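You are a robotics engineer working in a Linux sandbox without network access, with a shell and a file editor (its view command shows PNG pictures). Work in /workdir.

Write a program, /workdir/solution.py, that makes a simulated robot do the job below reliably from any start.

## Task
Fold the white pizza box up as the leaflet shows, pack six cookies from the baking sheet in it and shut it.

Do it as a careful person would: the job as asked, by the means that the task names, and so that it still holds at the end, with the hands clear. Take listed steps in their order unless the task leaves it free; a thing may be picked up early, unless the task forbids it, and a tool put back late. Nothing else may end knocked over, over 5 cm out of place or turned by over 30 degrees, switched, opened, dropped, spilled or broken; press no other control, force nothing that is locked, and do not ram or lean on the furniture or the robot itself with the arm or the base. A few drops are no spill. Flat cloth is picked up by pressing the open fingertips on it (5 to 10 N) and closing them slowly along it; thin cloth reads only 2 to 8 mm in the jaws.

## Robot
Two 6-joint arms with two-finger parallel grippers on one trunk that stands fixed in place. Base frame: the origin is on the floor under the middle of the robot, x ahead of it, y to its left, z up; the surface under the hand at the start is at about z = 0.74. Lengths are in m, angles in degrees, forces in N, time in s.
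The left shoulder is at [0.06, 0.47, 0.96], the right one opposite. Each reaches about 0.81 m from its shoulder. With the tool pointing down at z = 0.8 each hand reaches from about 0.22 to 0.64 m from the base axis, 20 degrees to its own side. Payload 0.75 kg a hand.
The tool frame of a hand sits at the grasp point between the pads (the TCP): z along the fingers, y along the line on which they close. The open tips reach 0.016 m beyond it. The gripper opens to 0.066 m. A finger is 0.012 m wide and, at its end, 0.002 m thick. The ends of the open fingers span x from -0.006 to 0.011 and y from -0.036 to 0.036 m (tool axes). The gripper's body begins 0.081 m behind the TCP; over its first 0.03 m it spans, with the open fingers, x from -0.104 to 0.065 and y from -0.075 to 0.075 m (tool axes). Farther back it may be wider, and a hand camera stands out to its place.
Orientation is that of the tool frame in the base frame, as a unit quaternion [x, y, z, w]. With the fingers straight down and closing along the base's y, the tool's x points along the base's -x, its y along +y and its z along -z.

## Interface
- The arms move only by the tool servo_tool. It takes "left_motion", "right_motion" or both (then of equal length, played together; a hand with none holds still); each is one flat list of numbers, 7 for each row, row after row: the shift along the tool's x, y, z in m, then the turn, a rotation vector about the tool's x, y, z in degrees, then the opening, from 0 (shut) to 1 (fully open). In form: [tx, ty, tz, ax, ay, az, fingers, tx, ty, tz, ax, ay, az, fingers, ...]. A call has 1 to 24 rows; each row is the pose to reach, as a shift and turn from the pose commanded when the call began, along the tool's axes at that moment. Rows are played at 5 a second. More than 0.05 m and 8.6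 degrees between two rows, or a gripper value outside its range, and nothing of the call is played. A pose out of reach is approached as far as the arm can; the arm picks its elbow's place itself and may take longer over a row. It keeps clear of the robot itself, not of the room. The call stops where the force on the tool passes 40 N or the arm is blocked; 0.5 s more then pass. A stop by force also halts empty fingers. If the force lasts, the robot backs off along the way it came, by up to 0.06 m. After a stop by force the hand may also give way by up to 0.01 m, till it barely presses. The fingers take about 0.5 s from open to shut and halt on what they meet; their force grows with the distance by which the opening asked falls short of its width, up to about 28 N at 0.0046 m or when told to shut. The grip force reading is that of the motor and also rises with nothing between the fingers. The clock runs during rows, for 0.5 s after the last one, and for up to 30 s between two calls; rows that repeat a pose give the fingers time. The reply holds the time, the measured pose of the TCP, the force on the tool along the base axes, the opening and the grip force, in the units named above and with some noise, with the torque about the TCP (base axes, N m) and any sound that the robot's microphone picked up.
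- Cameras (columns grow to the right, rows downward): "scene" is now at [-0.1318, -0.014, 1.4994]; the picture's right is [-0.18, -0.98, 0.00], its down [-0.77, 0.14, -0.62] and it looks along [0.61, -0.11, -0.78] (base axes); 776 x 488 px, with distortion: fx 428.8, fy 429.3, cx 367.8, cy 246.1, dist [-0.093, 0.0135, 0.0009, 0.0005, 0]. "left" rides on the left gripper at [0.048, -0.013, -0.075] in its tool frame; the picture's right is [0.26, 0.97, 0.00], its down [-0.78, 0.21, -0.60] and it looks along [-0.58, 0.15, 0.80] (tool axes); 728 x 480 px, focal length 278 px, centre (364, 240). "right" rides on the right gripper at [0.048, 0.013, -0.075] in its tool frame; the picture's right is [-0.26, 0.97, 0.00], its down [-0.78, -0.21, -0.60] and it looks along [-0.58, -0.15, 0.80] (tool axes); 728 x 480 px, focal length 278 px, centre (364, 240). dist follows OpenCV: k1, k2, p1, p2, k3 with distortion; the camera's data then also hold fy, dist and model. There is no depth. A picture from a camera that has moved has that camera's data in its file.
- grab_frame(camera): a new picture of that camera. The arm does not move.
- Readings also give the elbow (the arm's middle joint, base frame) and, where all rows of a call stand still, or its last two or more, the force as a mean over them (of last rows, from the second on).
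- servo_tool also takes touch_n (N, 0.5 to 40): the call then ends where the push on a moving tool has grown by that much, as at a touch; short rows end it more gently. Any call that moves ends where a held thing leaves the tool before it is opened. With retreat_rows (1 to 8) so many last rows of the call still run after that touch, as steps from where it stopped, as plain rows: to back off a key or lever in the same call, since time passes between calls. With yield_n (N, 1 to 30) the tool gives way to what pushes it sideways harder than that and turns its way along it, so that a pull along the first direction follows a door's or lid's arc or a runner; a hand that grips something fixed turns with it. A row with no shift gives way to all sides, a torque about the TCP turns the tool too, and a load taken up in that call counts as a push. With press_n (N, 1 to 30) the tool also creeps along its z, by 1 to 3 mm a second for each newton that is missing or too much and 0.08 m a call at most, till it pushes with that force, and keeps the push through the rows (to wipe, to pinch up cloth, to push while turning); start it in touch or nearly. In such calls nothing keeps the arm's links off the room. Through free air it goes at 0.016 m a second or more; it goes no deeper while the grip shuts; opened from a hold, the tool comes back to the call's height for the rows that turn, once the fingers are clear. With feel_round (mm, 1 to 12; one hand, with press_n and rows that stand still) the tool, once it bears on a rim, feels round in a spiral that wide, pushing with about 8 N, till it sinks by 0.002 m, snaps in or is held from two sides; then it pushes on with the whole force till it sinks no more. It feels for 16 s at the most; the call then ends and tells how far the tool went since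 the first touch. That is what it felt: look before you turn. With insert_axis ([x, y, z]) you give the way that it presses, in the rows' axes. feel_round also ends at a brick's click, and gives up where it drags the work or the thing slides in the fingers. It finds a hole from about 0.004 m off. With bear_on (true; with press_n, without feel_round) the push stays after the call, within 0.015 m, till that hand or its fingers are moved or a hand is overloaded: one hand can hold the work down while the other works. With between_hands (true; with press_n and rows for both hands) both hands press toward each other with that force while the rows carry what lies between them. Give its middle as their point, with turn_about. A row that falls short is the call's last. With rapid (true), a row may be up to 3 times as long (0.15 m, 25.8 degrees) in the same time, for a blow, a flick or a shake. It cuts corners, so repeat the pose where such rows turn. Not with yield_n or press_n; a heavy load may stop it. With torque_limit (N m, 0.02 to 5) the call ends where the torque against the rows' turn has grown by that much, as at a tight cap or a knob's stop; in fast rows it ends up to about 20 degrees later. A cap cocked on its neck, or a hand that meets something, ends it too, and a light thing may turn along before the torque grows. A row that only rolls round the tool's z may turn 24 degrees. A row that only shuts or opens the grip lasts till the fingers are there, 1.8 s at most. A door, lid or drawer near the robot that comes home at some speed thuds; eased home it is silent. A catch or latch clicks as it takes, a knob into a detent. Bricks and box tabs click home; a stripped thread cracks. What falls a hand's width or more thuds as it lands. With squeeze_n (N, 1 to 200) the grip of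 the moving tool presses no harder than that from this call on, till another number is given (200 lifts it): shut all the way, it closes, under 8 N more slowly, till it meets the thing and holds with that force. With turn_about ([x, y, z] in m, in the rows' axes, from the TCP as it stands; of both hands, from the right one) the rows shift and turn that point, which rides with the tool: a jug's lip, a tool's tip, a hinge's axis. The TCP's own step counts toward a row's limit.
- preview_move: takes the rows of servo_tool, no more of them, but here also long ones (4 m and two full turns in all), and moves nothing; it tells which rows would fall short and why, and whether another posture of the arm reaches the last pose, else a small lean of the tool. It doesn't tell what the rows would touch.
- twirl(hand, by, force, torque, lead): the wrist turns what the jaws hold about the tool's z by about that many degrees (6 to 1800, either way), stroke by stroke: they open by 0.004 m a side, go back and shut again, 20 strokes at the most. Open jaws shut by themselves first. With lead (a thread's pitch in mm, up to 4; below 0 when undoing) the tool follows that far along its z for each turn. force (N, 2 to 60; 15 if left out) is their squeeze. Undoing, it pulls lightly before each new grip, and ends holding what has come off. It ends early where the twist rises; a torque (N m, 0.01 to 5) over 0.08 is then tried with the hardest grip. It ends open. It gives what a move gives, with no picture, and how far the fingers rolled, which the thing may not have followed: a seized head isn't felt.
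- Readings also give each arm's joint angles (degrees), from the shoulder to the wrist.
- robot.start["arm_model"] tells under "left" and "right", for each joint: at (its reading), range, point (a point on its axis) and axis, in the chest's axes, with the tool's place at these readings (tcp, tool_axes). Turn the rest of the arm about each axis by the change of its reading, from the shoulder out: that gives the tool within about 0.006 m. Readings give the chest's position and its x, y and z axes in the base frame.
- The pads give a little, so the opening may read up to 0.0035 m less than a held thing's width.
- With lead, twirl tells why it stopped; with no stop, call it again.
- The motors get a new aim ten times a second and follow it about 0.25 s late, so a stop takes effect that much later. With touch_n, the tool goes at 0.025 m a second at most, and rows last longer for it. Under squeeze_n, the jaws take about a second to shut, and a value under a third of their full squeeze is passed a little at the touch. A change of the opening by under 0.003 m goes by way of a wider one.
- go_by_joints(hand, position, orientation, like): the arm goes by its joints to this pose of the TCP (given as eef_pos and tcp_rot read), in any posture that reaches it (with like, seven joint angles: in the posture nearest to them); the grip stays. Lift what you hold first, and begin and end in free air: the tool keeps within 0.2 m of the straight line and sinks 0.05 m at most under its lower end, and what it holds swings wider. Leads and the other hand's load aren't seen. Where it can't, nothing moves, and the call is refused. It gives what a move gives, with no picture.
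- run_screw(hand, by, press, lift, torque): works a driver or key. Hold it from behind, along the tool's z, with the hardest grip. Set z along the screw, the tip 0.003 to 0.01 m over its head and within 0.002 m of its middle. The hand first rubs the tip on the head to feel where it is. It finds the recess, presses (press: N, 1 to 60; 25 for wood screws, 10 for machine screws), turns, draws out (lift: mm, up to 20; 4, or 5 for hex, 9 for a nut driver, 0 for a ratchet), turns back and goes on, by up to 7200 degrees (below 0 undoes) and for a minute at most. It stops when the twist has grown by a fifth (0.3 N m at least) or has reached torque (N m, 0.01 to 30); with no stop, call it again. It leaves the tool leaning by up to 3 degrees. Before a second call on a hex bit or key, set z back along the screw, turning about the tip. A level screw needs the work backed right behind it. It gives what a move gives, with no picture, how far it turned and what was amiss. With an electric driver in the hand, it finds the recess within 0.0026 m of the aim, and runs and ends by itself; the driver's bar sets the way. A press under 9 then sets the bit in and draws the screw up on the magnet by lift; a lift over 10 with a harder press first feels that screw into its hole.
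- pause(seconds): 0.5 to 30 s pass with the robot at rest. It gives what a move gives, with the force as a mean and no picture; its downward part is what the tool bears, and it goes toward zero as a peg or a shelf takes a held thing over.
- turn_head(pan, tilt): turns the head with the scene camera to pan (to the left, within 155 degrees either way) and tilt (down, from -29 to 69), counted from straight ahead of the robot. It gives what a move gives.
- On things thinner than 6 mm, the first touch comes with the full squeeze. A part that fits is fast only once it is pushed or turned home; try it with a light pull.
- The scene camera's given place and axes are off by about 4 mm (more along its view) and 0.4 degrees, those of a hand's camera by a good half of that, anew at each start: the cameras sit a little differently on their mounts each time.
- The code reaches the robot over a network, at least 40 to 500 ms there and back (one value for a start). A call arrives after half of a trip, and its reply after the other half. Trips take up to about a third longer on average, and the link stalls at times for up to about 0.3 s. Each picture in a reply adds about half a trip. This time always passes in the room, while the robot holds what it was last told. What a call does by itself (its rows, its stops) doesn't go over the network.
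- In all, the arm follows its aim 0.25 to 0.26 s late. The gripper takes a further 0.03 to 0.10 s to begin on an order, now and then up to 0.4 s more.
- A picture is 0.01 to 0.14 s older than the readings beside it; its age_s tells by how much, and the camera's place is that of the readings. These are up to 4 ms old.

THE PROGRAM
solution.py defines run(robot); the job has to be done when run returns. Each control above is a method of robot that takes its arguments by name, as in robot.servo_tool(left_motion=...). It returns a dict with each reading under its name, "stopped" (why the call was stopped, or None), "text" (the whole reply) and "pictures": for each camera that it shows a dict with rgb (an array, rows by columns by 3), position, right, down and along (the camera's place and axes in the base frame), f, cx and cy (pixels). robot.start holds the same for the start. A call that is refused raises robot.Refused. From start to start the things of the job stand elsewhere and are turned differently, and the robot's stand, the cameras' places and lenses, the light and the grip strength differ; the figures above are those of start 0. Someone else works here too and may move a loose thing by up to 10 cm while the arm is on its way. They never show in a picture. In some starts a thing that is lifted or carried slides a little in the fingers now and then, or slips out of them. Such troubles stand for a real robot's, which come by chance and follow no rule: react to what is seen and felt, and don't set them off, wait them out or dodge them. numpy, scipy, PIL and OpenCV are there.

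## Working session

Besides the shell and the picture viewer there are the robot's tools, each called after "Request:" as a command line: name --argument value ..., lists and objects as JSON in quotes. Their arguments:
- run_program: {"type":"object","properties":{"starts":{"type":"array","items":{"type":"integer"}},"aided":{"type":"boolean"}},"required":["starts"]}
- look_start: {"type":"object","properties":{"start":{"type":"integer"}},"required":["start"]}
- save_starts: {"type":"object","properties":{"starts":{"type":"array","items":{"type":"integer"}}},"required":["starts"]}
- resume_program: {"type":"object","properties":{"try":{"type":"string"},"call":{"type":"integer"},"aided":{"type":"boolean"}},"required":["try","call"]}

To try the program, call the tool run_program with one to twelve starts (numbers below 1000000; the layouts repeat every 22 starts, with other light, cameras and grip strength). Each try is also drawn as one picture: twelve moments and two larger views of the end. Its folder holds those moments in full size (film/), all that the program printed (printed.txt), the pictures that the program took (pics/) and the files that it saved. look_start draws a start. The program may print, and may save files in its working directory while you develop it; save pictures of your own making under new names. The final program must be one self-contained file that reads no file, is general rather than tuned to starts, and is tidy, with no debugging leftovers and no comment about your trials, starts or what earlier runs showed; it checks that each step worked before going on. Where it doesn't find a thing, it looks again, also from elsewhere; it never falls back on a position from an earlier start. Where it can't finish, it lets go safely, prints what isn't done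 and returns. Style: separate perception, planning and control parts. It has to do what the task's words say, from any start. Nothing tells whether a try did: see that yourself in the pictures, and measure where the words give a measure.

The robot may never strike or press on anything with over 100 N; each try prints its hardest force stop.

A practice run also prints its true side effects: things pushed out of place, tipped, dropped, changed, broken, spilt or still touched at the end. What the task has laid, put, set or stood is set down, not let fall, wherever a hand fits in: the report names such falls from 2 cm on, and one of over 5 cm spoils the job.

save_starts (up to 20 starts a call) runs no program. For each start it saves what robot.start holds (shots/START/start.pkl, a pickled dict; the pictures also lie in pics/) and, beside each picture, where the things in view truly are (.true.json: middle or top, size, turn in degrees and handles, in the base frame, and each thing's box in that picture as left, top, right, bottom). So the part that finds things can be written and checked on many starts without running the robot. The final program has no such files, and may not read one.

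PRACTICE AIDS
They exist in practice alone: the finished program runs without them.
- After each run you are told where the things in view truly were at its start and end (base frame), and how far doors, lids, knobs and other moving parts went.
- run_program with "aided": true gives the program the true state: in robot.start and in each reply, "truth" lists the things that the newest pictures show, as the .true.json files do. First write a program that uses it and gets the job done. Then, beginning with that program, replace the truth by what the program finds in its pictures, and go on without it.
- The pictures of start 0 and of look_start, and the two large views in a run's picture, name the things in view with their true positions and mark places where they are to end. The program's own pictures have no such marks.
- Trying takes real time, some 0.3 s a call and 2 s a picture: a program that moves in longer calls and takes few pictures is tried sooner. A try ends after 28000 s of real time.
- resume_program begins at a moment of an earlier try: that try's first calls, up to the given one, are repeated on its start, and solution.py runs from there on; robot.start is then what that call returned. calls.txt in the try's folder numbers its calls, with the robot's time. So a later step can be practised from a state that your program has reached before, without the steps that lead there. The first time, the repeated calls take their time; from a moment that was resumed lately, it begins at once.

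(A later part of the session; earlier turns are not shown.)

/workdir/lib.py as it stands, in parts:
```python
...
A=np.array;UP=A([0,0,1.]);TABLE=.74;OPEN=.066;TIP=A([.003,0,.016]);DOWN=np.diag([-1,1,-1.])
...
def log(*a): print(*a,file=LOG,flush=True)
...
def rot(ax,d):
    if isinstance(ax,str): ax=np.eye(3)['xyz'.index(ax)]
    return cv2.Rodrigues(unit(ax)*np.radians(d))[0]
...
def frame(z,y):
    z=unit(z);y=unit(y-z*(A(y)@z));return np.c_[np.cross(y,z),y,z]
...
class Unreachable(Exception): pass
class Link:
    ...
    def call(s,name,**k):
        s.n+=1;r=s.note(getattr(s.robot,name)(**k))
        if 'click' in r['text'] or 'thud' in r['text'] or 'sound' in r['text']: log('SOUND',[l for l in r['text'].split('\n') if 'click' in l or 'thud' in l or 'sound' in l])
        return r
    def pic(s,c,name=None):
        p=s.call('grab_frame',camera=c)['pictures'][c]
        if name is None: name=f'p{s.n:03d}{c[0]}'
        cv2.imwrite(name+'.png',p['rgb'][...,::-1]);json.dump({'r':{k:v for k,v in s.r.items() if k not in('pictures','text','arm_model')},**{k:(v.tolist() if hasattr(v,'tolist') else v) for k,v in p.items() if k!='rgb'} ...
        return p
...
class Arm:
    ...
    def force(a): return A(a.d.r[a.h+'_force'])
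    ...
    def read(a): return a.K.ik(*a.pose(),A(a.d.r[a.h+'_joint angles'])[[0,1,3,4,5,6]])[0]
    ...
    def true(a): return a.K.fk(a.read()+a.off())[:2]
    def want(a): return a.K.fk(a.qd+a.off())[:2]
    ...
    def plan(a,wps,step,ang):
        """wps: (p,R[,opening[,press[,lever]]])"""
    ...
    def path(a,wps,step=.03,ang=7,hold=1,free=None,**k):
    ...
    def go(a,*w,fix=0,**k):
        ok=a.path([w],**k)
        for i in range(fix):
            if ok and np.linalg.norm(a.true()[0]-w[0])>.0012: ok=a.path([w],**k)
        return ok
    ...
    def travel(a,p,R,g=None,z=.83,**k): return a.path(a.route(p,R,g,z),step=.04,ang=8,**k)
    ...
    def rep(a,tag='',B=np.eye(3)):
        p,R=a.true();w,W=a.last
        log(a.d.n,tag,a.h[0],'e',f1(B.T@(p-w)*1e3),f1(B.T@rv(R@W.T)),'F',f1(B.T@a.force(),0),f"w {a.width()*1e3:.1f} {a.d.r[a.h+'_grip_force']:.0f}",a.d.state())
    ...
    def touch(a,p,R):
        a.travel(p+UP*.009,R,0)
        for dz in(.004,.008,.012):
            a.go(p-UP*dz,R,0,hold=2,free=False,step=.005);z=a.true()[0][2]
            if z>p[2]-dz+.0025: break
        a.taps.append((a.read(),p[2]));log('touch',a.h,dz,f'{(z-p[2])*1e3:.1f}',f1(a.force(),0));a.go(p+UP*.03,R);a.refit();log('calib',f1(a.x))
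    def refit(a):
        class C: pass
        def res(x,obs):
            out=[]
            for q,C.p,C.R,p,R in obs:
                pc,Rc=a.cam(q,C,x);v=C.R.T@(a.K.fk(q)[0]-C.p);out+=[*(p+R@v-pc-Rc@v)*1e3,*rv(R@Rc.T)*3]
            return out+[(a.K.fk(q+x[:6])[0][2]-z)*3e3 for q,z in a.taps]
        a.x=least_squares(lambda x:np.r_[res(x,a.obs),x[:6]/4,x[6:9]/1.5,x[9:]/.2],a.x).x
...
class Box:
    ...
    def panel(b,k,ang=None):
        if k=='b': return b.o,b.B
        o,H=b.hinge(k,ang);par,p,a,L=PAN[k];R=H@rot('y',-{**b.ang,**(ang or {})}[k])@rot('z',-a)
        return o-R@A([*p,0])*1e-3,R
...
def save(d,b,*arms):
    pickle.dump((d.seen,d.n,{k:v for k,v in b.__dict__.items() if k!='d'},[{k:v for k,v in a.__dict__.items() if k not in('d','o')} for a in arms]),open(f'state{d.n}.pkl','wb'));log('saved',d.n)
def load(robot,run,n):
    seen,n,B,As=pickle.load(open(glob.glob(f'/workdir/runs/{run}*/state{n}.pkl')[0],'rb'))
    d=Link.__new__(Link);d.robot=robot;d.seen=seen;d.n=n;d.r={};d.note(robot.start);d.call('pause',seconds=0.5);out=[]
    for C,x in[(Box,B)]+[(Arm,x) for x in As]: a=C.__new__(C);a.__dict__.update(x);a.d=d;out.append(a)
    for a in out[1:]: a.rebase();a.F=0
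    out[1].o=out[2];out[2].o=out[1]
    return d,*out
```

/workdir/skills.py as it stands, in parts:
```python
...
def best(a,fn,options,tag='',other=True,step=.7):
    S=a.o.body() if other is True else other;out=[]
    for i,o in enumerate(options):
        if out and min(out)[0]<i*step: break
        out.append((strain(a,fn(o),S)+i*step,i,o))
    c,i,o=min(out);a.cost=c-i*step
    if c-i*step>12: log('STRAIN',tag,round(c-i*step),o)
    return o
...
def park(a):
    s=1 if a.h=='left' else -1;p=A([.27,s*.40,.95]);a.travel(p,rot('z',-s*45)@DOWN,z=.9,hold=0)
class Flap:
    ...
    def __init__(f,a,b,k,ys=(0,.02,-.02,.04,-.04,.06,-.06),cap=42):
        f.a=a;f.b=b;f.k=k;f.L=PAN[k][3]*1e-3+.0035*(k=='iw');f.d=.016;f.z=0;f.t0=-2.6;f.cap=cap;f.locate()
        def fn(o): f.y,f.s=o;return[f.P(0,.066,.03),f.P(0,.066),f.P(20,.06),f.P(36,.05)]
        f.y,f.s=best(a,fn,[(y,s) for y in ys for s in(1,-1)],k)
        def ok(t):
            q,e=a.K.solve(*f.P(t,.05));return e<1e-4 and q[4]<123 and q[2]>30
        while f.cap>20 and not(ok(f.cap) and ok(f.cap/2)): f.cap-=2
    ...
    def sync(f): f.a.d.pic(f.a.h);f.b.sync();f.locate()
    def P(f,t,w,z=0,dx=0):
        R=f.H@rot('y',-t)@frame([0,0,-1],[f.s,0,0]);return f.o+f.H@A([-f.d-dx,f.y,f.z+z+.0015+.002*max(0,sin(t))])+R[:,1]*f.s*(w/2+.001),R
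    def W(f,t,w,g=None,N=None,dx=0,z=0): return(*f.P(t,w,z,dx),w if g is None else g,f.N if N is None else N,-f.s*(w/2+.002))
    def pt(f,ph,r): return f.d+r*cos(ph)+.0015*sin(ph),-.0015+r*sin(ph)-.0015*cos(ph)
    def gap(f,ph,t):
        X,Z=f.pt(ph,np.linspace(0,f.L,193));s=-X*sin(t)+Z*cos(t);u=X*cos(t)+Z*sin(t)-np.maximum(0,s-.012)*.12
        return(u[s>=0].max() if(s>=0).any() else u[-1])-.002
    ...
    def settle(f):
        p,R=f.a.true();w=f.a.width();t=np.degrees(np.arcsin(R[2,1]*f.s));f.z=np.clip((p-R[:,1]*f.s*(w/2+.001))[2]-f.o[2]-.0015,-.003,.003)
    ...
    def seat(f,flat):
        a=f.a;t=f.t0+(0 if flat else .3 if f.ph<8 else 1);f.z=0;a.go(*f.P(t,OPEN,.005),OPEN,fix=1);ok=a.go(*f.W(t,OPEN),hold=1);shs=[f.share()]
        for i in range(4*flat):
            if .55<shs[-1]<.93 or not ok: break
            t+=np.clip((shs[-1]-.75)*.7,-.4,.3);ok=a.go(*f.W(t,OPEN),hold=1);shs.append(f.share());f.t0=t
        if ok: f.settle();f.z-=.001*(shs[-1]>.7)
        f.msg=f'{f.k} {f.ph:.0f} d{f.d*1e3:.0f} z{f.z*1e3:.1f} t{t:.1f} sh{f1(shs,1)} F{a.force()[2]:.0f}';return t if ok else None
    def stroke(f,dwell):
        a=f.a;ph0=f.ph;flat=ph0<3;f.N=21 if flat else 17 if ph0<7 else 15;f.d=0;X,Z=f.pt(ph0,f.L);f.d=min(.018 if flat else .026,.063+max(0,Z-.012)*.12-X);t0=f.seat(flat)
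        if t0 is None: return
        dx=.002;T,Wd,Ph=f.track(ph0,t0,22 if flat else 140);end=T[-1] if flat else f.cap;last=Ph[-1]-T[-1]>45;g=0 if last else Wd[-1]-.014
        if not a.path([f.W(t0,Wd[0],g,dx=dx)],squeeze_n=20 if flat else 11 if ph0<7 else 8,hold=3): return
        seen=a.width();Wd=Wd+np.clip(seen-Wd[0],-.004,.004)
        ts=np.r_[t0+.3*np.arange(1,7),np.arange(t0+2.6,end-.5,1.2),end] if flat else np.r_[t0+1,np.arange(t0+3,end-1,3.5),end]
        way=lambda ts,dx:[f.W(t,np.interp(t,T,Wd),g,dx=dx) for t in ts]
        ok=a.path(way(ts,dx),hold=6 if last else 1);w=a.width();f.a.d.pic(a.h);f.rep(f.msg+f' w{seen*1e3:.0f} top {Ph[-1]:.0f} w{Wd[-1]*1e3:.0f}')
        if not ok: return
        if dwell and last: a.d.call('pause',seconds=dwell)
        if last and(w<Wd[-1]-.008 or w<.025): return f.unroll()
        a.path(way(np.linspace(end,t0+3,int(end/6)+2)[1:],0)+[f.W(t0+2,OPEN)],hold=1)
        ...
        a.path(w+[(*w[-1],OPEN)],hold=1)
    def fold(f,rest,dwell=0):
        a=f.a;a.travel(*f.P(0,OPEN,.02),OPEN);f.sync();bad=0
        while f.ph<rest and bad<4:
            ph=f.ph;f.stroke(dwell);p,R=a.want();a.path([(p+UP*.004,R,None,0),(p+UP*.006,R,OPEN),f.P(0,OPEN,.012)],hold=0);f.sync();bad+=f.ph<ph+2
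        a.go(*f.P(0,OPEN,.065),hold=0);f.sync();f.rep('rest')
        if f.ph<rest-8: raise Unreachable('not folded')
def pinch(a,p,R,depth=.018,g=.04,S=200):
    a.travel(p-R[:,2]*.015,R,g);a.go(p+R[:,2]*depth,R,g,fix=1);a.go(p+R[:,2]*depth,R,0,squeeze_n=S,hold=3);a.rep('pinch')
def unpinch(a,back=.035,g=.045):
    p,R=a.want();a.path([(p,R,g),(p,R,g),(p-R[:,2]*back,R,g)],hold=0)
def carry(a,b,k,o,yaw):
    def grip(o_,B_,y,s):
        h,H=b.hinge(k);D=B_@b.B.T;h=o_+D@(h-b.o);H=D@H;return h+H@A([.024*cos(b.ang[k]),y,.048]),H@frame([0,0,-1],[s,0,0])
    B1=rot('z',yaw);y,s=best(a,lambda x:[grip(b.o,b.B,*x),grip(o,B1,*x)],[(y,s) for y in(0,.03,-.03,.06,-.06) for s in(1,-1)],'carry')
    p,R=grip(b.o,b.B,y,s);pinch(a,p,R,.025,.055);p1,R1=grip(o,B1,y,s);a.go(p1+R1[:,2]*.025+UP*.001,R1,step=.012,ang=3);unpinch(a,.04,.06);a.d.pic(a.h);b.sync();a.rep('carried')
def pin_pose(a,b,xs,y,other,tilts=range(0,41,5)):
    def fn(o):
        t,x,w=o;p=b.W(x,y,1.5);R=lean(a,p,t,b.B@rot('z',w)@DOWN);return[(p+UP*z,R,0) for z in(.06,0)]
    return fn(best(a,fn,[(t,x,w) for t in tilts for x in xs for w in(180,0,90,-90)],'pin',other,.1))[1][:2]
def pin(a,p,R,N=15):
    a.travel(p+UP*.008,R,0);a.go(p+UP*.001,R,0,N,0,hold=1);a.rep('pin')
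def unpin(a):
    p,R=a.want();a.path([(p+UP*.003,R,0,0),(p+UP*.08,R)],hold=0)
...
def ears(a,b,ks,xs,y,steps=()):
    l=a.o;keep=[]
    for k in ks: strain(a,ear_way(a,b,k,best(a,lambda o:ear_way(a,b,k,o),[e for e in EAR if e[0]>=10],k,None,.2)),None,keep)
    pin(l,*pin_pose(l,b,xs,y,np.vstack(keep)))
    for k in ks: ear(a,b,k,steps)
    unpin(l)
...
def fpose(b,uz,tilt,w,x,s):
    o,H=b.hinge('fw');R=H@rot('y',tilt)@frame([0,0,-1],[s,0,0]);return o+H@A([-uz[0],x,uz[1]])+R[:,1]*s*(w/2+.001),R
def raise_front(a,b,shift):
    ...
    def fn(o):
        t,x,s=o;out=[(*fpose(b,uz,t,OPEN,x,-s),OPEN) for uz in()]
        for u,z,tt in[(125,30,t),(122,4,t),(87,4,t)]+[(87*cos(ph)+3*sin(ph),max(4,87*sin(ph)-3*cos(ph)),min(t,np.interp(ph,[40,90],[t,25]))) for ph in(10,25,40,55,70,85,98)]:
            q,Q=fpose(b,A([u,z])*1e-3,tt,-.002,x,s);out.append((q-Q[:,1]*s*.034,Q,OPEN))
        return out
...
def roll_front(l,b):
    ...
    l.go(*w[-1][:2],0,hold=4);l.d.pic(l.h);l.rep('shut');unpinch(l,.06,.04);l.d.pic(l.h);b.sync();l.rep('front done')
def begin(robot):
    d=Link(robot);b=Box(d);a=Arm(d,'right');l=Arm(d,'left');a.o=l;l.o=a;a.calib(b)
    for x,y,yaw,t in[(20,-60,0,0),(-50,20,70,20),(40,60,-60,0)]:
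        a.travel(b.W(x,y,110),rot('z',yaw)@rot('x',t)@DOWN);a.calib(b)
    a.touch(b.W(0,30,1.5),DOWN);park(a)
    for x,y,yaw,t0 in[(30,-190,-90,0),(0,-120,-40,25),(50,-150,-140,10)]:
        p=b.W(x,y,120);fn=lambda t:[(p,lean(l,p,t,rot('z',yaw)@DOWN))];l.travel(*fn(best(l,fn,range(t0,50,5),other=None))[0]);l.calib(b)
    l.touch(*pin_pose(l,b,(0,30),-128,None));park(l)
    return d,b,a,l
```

```bash
cd /workdir && cat > solution.py <<'E'
import sys; sys.path.insert(0,'/workdir')
from skills import *
def run(robot):
    d,b,a,l=begin(robot);y0=b.o[1]
    Flap(a,b,'ls').fold(64)
    carry(a,b,'ls',A([.395,y0,b.o[2]]),180)
    Flap(a,b,'rs').fold(64)
    carry(a,b,'rs',A([.375,y0,b.o[2]]),180)
    a.travel(b.W(0,200,100),b.B@rot('z',180)@DOWN,0);d.pic('scene');b.sync();save(d,b,a,l)
    ears(a,b,['rbe','lbe','lfe','rfe'],(0,40,-40),-194,(3,5))
    park(l);d.pic('scene');b.sync();save(d,b,a,l)
    raise_front(a,b,A([0,np.clip(-.10-y0,0,.08),0]))
    a.travel(b.W(0,150,100),b.B@rot('z',180)@DOWN,0);d.pic('scene');b.sync();save(d,b,a,l)
    pin(a,*pin_pose(a,b,(0,),80,None,(15,)));d.pic('left');b.sync()
    roll_front(l,b);unpin(a);park(l);d.pic('scene');b.sync();save(d,b,a,l)
E
cat > lg <<'E'
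#!/bin/bash
for f in $(ls -d /workdir/runs/$1*); do echo "== $f"; grep -v calib $f/log.txt | sed -E 's/ e \[[^]]*\] \[[^]]*\]//; s/^STOP stopped in (row [0-9]+) \((left|right) hand\): (.{30}).*/STOP \1 \2 \3/' | cut -c1-170 | tail -n ${2:-200}; tail -n 3 $f/printed.txt | cut -c1-200; done
E
chmod +x lg
```

```text
(no output)
```

Request:
run_program --starts '[4,6]' --aided true

```text
start 4: the program ran to its end; ended at 350 s after 222 calls; force stops 3, the hardest at 43 N; side effects: none; picture: runs/040_start4/film.png
truly, at the start (base frame, m): white pizza box middle [0.381, -0.119, 0.741], turned 179.0 degrees; cookie middle [0.47, 0.293, 0.753], turned -70.0 degrees; white pizza box inside top [0.381, -0.121, 0.743], turned 179.0 degrees; cookie middle [0.306, 0.292, 0.753], turned 90.0 degrees; cookie middle [0.307, 0.212, 0.753], turned 140.0 degrees; cookie middle [0.388, 0.293, 0.753], turned -170.0 degrees; cookie middle [0.471, 0.213, 0.753], turned -20.0 degrees; cookie middle [0.389, 0.213, 0.753], turned -120.0 degrees; stand pillar middle [0.466, 0.402, 0.789], turned -90.0 degrees; stand pillar middle [0.518, 0.402, 0.789], turned -90.0 degrees; baking sheet middle [0.389, 0.253, 0.742], turned -90.0 degrees; wafer roll middle [0.566, 0.402, 0.783], turned -90.0 degrees; pink ice cream ball middle [0.476, 0.49, 0.771], turned -20.0 degrees; wafer roll middle [0.602, 0.402, 0.783], turned -90.0 degrees; purple ice cream ball middle [0.546, 0.49, 0.771], turned 120.0 degrees; white pizza box right front ear middle [0.263, 0.011, 0.741], turned to -0.0 degrees (shut 90.0, open 0.0)
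truly, at the end (base frame, m): white pizza box middle [0.383, -0.1, 0.741], turned 180.0 degrees; cookie middle [0.47, 0.293, 0.753], turned -70.0 degrees; white pizza box inside top [0.383, -0.102, 0.743], turned 180.0 degrees; cookie middle [0.306, 0.292, 0.753], turned 90.0 degrees; cookie middle [0.307, 0.212, 0.753], turned 140.0 degrees; cookie middle [0.388, 0.293, 0.753], turned -170.0 degrees; cookie middle [0.471, 0.213, 0.753], turned -20.0 degrees; cookie middle [0.389, 0.213, 0.753], turned -120.0 degrees; white pizza box left back ear middle [0.465, -0.2, 0.774], turned to 86.0 degrees (shut 90.0, open 0.0); white pizza box right back ear middle [0.303, -0.2, 0.774], turned to 86.9 degrees (shut 90.0, open 0.0); white pizza box back wall middle [0.383, -0.226, 0.742], turned to 0.0 degrees (shut 90.0, open 0.0); white pizza box left side middle [0.489, -0.1, 0.764], turned to 66.0 degrees (shut 90.0, open 0.0); white pizza box right side middle [0.278, -0.1, 0.764], turned to 68.9 degrees (shut 90.0, open 0.0); white pizza box lid middle [0.383, -0.346, 0.742], turned to -0.0 degrees (shut 90.0, open 0.0); white pizza box left front ear middle [0.463, 0.001, 0.775], turned to 84.4 degrees (shut 90.0, open 0.0); white pizza box right front ear middle [0.305, 0.001, 0.774], turned to 85.3 degrees (shut 90.0, open 0.0)
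truly, parts that move: white pizza box right front ear turns from 90 (shut) to 0 (open) degrees: -0 at the start, -0 to 162.3 on the way, 85.3 at the end; white pizza box front wall turns from 90 (shut) to 0 (open) degrees: -0 at the start, -0.1 to 0.8 on the way, 0.6 at the end; white pizza box wall top turns from 90 (shut) to 0 (open) degrees: -0 at the start, -0.2 to 0.1 on the way, -0.2 at the end; white pizza box right side turns from 90 (shut) to 0 (open) degrees: 0 at the start, 0 to 129.8 on the way, 68.9 at the end; white pizza box inner wall turns from 90 (shut) to 0 (open) degrees: 0 at the start, 0 to 0.2 on the way, 0.2 at the end; white pizza box left front ear turns from 90 (shut) to 0 (open) degrees: -0 at the start, -0.8 to 159.6 on the way, 84.4 at the end; white pizza box left side turns from 90 (shut) to 0 (open) degrees: 0 at the start, 0 to 134.5 on the way, 66 at the end; white pizza box back wall turns from 90 (shut) to 0 (open) degrees: -0 at the start, -0.5 to 0.9 on the way, 0 at the end

start 6: the program crashed; ended at 286 s after 184 calls; force stops 4, the hardest at 42 N; side effects: cookie box right side is still touched; picture: runs/040_start6/film.png
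truly, at the start (base frame, m): white pizza box middle [0.374, -0.221, 0.741], turned 175.0 degrees; cookie middle [0.397, 0.12, 0.753], turned -47.0 degrees; white pizza box inside top [0.374, -0.223, 0.743], turned 175.0 degrees; cookie middle [0.32, 0.142, 0.753], turned -97.0 degrees; cookie middle [0.343, 0.221, 0.753], turned 3.0 degrees; cookie middle [0.297, 0.064, 0.753], turned 163.0 degrees; cookie middle [0.373, 0.041, 0.753], turned -147.0 degrees; cookie middle [0.42, 0.198, 0.753], turned 53.0 degrees; baking sheet middle [0.358, 0.131, 0.742], turned -17.0 degrees; stand pillar middle [0.516, 0.252, 0.789], turned -90.0 degrees; stand pillar middle [0.568, 0.252, 0.789], turned -90.0 degrees; pink ice cream ball middle [0.526, 0.34, 0.771], turned -20.0 degrees; wafer roll middle [0.616, 0.252, 0.783], turned -90.0 degrees; white pizza box inner wall middle [0.391, -0.042, 0.741], turned to 0.0 degrees (shut 90.0, open 0.0); white pizza box wall top middle [0.388, -0.068, 0.741], turned to -0.0 degrees (shut 90.0, open 0.0); white pizza box right front ear middle [0.266, -0.083, 0.741], turned to -0.0 degrees (shut 90.0, open 0.0)
truly, at the end (base frame, m): white pizza box middle [0.373, -0.22, 0.76], turned 180.0 degrees; cookie middle [0.397, 0.12, 0.753], turned -47.0 degrees; white pizza box inside top [0.373, -0.221, 0.761], turned 180.0 degrees; cookie middle [0.32, 0.142, 0.753], turned -97.0 degrees; cookie middle [0.343, 0.221, 0.753], turned 3.0 degrees; cookie middle [0.297, 0.064, 0.753], turned 163.0 degrees; cookie middle [0.373, 0.041, 0.753], turned -147.0 degrees; cookie middle [0.42, 0.198, 0.753], turned 53.0 degrees; white pizza box right back ear middle [0.301, -0.319, 0.802], turned to 86.5 degrees (shut 90.0, open 0.0);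 white pizza box right side middle [0.274, -0.219, 0.798], turned to 73.5 degrees (shut 90.0, open 0.0); white pizza box back wall middle [0.373, -0.345, 0.76], turned to -0.2 degrees (shut 90.0, open 0.0); white pizza box right front ear middle [0.304, -0.118, 0.801], turned to 83.8 degrees (shut 90.0, open 0.0); white pizza box right lid wing middle [0.262, -0.469, 0.777], turned to 0.1 degrees (shut 90.0, open 0.0); white pizza box left back ear middle [0.463, -0.321, 0.782], turned to 84.5 degrees (shut 90.0, open 0.0); white pizza box front wall middle [0.374, -0.094, 0.759], turned to 0.1 degrees (shut 90.0, open 0.0); white pizza box lid middle [0.372, -0.466, 0.761], turned to 0.0 degrees (shut 90.0, open 0.0)
truly, parts that move: white pizza box inner wall turns from 90 (shut) to 0 (open) degrees: 0 at the start, 0 to 0.2 on the way, 0 at the end; white pizza box wall top turns from 90 (shut) to 0 (open) degrees: -0 at the start, -0.1 to -0 on the way, -0.1 at the end; white pizza box right front ear turns from 90 (shut) to 0 (open) degrees: -0 at the start, -0 to 159.3 on the way, 83.8 at the end; white pizza box front wall turns from 90 (shut) to 0 (open) degrees: -0 at the start, -0.3 to 0.4 on the way, 0.1 at the end; white pizza box right side turns from 90 (shut) to 0 (open) degrees: 0 at the start, 0 to 125.4 on the way, 73.5 at the end; white pizza box left side turns from 90 (shut) to 0 (open) degrees: 0 at the start, 0 to 121.5 on the way, 58.2 at the end; white pizza box left front ear turns from 90 (shut) to 0 (open) degrees: -0 at the start, -0 to 160 on the way, 84.4 at the end; white pizza box back wall turns from 90 (shut) to 0 (open) degrees: -0 at the start, -0.5 to 0.2 on the way, -0.2 at the end
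Traceback (most recent call last):
  File "solution.py", line 12, in run
    raise_front(a,b,A([0,np.clip(-.10-y0,0,.08),0]))
    ~~~~~~~~~~~^^^^^^^^^^^^^^^^^^^^^^^^^^^^^^^^^^^^^
  File "/workdir/skills.py", line 142, in raise_front
    l.travel(*w[0]);l.path(w[1:3],step=.012);d.pic('left');l.rep(f'slipped {o}')
    ~~~~~~~~^^^^^^^
  File "/workdir/lib.py", line 135, in travel
    def travel(a,p,R,g=None,z=.83,**k): return a.path(a.route(p,R,g,z),step=.04,ang=8,**k)
                                               ~~~~~~^^^^^^^^^^^^^^^^^^^^^^^^^^^^^^^^^^^^^
  File "/workdir/lib.py", line 102, in path
    raw=a.plan(wps,step,ang);seq=[];p,R=a.cmd
  File "/workdir/lib.py", line 95, in plan
    if e>2e-3: raise Unreachable(f'{a.h} {e:.3f} {f1(qn)} {f1(p1,3)}')
               ^^^^^^^^^^^^^^^^^^^^^^^^^^^^^^^^^^^^^^^^^^^^^^^^^^^^^^^
lib.Unreachable: left 0.073 [64.1 66.8 13.8 22.1 50.6 61.1] [0.332 -0.269 0.795]
```

```bash
cd /workdir; ./lg 040
```

```text
== /workdir/runs/040_start4
touch right 0.004 -0.2 [-6 -5 12]
touch left 0.004 2.9 [-7 9 10]
30 ls 0 d15 z-1.6 t-2.8 sh[0.4 0.8] F21 w61 top 22 w60 r F [5 4 26] w 60.0 15 box[387 -121 741] 178 ls=21
39 ls 4 d15 z-0.6 t-2.5 sh[0.2] F23 w62 top 61 w55 r F [4 4 12] w 40.2 0 box[377 -125 741] 178 ls=19
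48 ls 15 d16 z-0.6 t-1.8 sh[0.1] F21 w61 top 72 w51 r F [6 5 14] w 46.3 5 box[371 -126 741] 178 ls=66
57 ls 25 d19 z-0.4 t-1.8 sh[0.1] F19 w58 top 87 w44 r F [4 4 11] w 25.7 1 box[364 -128 741] 178 ls=108
66 ls 57 d26 z-0.3 t-1.8 sh[0.6] F22 w46 top 103 w25 r F [4 3 12] w 14.7 5 box[363 -130 741] 179 ls=134
STOP row 5 right the held thing left the tool; 
71 rest r F [4 4 -2] w 65.8 0 box[337 -134 741] -179 ls=72
74 pinch r F [4 3 -0] w 2.1 28 box[344 -133 742] -180 ls=90
77 carried r F [1 1 -4] w 60.1 0 box[403 -116 742] -180 ls=72
STOP row 7 right the force on the tool passed i
87 rs 0 d15 z-0.7 t-2.7 sh[1.0 0.4 0.8] F32 w60 top 22 w59 r F [-1 0 1] w 59.9 0 box[402 -114 741] -180 ls=72
99 rs 1 d15 z-0.0 t-2.9 sh[1.0 1.0 0.2 0.5 1.1] F34 w58 top 22 w57 r F [8 9 26] w 56.4 16 box[402 -113 741] -180 rs=22 ls=72
108 rs 7 d15 z0.5 t-2.6 sh[0.4] F26 w62 top 64 w55 r F [6 4 16] w 43.9 11 box[408 -113 741] 180 rs=52 ls=72
117 rs 18 d17 z0.4 t-1.9 sh[-0.0] F22 w61 top 77 w50 r F [7 7 18] w 46.5 6 box[413 -112 741] 179 rs=79 ls=72
126 rs 34 d24 z0.4 t-1.9 sh[0.1] F24 w52 top 108 w30 r F [-3 -2 9] w 2.6 12 box[423 -111 741] 178 rs=130 ls=72
131 rest r F [0 -0 -3] w 65.7 0 box[425 -113 741] 179 rs=69 ls=72
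135 pinch r F [-2 -3 1] w 1.6 28 box[420 -111 742] 179 rs=90 ls=72
138 carried r F [0 0 -3] w 60.4 0 box[368 -114 741] -180 rs=69 ls=72
saved 140
142 pin l F [-8 8 24] w 0.1 22 box[368 -115 742] -180
145 ear rbe (0, 180) 3 r F [-3 -2 0] w 0.0 22 box[370 -116 742] -179 rbe=16 rs=82
147 ear rbe (0, 180) 5 r F [-4 -2 2] w 0.0 22 box[372 -116 742] -179 rbe=52 rs=82
149 ear rbe (0, 180) 11 r F [-1 -2 2] w 0.0 22 box[372 -116 742] -179 rbe=164 rs=64
151 ear rest r F [0 1 -3] w 0.0 22 box[372 -116 742] -179 rbe=87 rs=64
154 ear lbe (0, 180) 3 r F [7 2 -2] w 0.0 22 box[372 -116 742] -179 lbe=14 ls=81
156 ear lbe (0, 180) 5 r F [5 2 -3] w 0.0 22 box[372 -116 742] -179 lbe=50 ls=84
158 ear lbe (0, 180) 11 r F [-4 -4 1] w 0.0 21 box[372 -116 742] -179 lbe=163 ls=68
160 ear rest r F [1 1 -3] w 0.0 22 box[372 -116 742] -179 lbe=86 ls=66
163 ear lfe (20, 180) 3 r F [9 9 -2] w 0.0 22 box[372 -116 742] -179 lfe=10 ls=81
165 ear lfe (20, 180) 5 r F [7 7 -1] w 0.0 22 box[372 -116 742] -179 lfe=39 ls=92
167 ear lfe (20, 180) 11 r F [-4 -4 1] w 0.0 22 box[372 -117 742] -179 lfe=160 ls=67 lbe=86
169 ear rest r F [1 1 -3] w 0.0 22 box[372 -117 742] -179 lfe=85 ls=66
172 ear rfe (5, 180) 3 r F [-4 -6 1] w 0.0 22 box[372 -117 742] -179 rfe=14 lfe=85 rs=75 ls=66
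174 ear rfe (5, 180) 5 r F [3 8 -1] w 0.0 22 box[372 -117 742] -179 rfe=48 lfe=85 rs=80 ls=66
176 ear rfe (5, 180) 11 r F [4 5 -2] w 0.0 22 box[372 -117 742] -179 rfe=162 rs=64 lfe=85 rbe=87
178 ear rest r F [0 -1 -3] w 0.0 22 box[372 -117 742] -179 rfe=86 lfe=85 rs=63 ls=66
saved 181
185 pinch r F [0 -1 10] w 2.0 28 box[383 -115 741] -179 rbe=87 rs=81 rfe=85 lbe=86 ls=66
187 lifted r F [1 -0 -4] w 2.0 28 box[374 -116 759] -179 t8 rbe=87 rs=73 rfe=85 lbe=86
190 slipped (44, 0.02, 1) l F [5 -6 1] w 64.8 0 box[371 -114 758] -179 t9 rbe=87 rs=73 ls=66 rfe=85 lbe=86 lfe=84
193 half l F [1 -0 -4] w 65.4 0 box[376 -113 741] -179 rbe=87 rs=82 rfe=85 lfe=84 ls=66
195 raised l F [4 -6 -2] w 65.4 0 box[376 -113 741] -179 rbe=87 rs=82 rfe=85 lfe=84
199 front rest l F [3 -4 -2] w 65.4 0 box[382 -101 741] 180 rbe=87 rs=69 rfe=85 lfe=84 ls=66
saved 201
203 pin r F [-6 -5 26] w 0.0 23 box[382 -101 741] 180 rbe=87 lbe=86 rs=69 ls=66 rfe=85 lfe=84
STRAIN roll 21 (0, 0, 1)
STOP row 12 left the force on the tool passed i
STOP row 5 left the force on the tool passed i
207 roll (0, 0, 1) l F [-1 2 4] w 12.4 0 box[383 -100 741] 180 rbe=87 lbe=86 rs=69
209 roll (0, 0, 1) l F [-5 5 1] w 44.2 0 box[383 -100 741] 180 lfe=84 rbe=87 lbe=86 rfe=85
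211 roll (0, 0, 1) l F [-1 2 2] w 34.0 0 box[383 -100 741] 180 lfe=84 rbe=87 rfe=85 lbe=86
213 roll (0, 0, 1) l F [-2 3 1] w 23.1 0 box[383 -100 741] 180 lfe=84 rfe=85 rbe=87 lbe=86
215 roll (0, 0, 1) l F [-5 7 0] w 8.1 0 box[383 -100 741] 180 lfe=84 rfe=85 rbe=87 lbe=86
217 shut l F [-5 7 1] w 0.0 21 box[383 -100 741] 180 lfe=84 rfe=85 rbe=87 lbe=86
219 front done l F [-0 -0 -3] w 39.9 0 box[383 -100 741] 180 rbe=87 lbe=86 lfe=84 rfe=85
saved 222
== /workdir/runs/040_start6
touch right 0.004 0.2 [-4 -2 17]
touch left 0.008 -1.9 [-2 2 6]
33 ls 0 d15 z-1.6 t-2.2 sh[1.0 1.0 0.4 1.1 0.8] F29 w59 top 22 w58 r F [1 -0 30] w 57.7 18 box[378 -223 741] 174 ls=20
42 ls 4 d15 z-0.4 t-1.9 sh[0.4] F21 w63 top 60 w56 r F [4 2 9] w 41.6 0 box[369 -224 741] 175 ls=22
51 ls 15 d16 z-0.7 t-1.2 sh[0.1] F21 w62 top 71 w52 r F [4 1 10] w 42.8 6 box[358 -225 741] 175 ls=60
60 ls 22 d18 z-0.5 t-1.2 sh[-0.0] F22 w61 top 82 w48 r F [4 1 11] w 39.6 9 box[345 -228 741] 176 ls=68
69 ls 31 d22 z-0.6 t-1.2 sh[-0.0] F26 w60 top 99 w39 r F [2 -0 4] w 15.0 2 box[343 -228 741] 176 ls=122
74 rest r F [4 3 -3] w 65.6 0 box[334 -233 742] 176 ls=65
77 pinch r F [2 1 0] w 1.8 33 box[347 -232 741] 176 ls=90
80 carried r F [2 0 -3] w 60.1 0 box[402 -222 742] -180 ls=65
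STOP row 3 right the force on the tool passed i
98 rs 1 d15 z-0.5 t-3.0 sh[1.0 0.9] F26 w59 top 22 w58 r F [7 5 26] w 54.5 17 box[400 -221 741] -180 rs=22 ls=64
STOP row 4 right the force on the tool passed i
107 rs 8 d15 z0.0 t-2.7 sh[0.3] F28 w60 top 65 w53 r F [6 2 11] w 45.0 1 box[410 -222 741] 180 rs=47 ls=64
STOP row 10 right the force on the tool passed i
115 rs 20 d18 z0.2 t-2.0 sh[-0.1] F22 w59 top 80 w47 r F [8 3 16] w 45.1 5 box[411 -220 741] 179 rs=80 ls=64
STOP row 10 right the force on the tool passed i
123 rs 30 d22 z0.0 t-2.0 sh[-0.1] F23 w50 top 98 w36 r F [4 2 3] w 3.2 10 box[424 -221 742] 179 rs=125 ls=64
128 rest r F [-0 -0 -3] w 65.7 0 box[422 -221 742] 178 rs=68 ls=64
132 pinch r F [-0 -1 0] w 2.0 33 box[415 -217 742] 178 rs=89 ls=64
135 carried r F [1 -1 -3] w 59.8 0 box[369 -220 742] 179 rs=68 ls=64
saved 137
139 pin l F [-7 9 21] w 0.0 24 box[369 -220 742] 179
142 ear rbe (0, 180) 3 r F [-2 -1 1] w 0.0 26 box[370 -220 742] 180 rbe=15
144 ear rbe (0, 180) 5 r F [-3 -3 2] w 0.0 26 box[372 -220 741] 180 rbe=48
146 ear rbe (0, 180) 11 r F [1 -0 2] w 0.0 26 box[372 -220 742] 180 rbe=164 rs=63
148 ear rest r F [-0 -1 -3] w 0.0 26 box[372 -221 742] 180 rbe=87 rs=63
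151 ear lbe (0, 180) 3 r F [7 1 -1] w 0.0 26 box[371 -221 742] 180 lbe=13
153 ear lbe (0, 180) 5 r F [5 -2 1] w 0.0 25 box[371 -221 742] 180 lbe=35
155 ear lbe (0, 180) 11 r F [-4 -2 2] w 0.0 26 box[371 -221 742] 180 lbe=161 ls=61
157 ear rest r F [-1 -0 -3] w 0.0 26 box[371 -221 742] 180 lbe=85 ls=59
160 ear lfe (0, 180) 3 r F [8 5 -2] w 0.0 25 box[372 -221 742] 180 lfe=9 ls=69 rs=63
162 ear lfe (0, 180) 5 r F [8 5 -2] w 0.0 26 box[372 -221 742] 180 lfe=32 ls=86 rs=63
164 ear lfe (0, 180) 11 r F [-4 -2 2] w 0.0 26 box[372 -221 742] 180 lfe=160 ls=59 lbe=85
166 ear rest r F [4 4 -1] w 0.0 26 box[372 -221 742] 180 lfe=84 ls=58 rs=63
169 ear rfe (10, 180) 3 r F [-2 -2 2] w 0.0 26 box[372 -221 742] 180 rfe=16 lfe=84 rs=79 ls=58
171 ear rfe (10, 180) 5 r F [2 5 -2] w 0.0 26 box[372 -221 742] 180 rfe=48 lfe=84 rs=80 ls=58
173 ear rfe (10, 180) 11 r F [3 4 -2] w 0.0 25 box[372 -221 742] 180 rfe=159 rs=62 lfe=84 rbe=87
175 ear rest r F [1 -0 -3] w 0.0 26 box[372 -221 742] 180 rfe=84 lfe=84 rs=62 ls=58
saved 178
182 pinch r F [2 -2 5] w 2.0 32 box[381 -220 741] 179 rbe=87 rs=80 rfe=84 lbe=85 ls=58
184 lifted r F [0 0 -4] w 1.9 33 box[373 -220 759] 180 t9 rbe=86 rs=74 rfe=84 lbe=84
STRAIN slip 1264 (44, 0.04, 1)
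    if e>2e-3: raise Unreachable(f'{a.h} {e:.3f} {f1(qn)} {f1(p1,3)}')
               ^^^^^^^^^^^^^^^^^^^^^^^^^^^^^^^^^^^^^^^^^^^^^^^^^^^^^^^
lib.Unreachable: left 0.073 [64.1 66.8 13.8 22.1 50.6 61.1] [0.332 -0.269 0.795]
```

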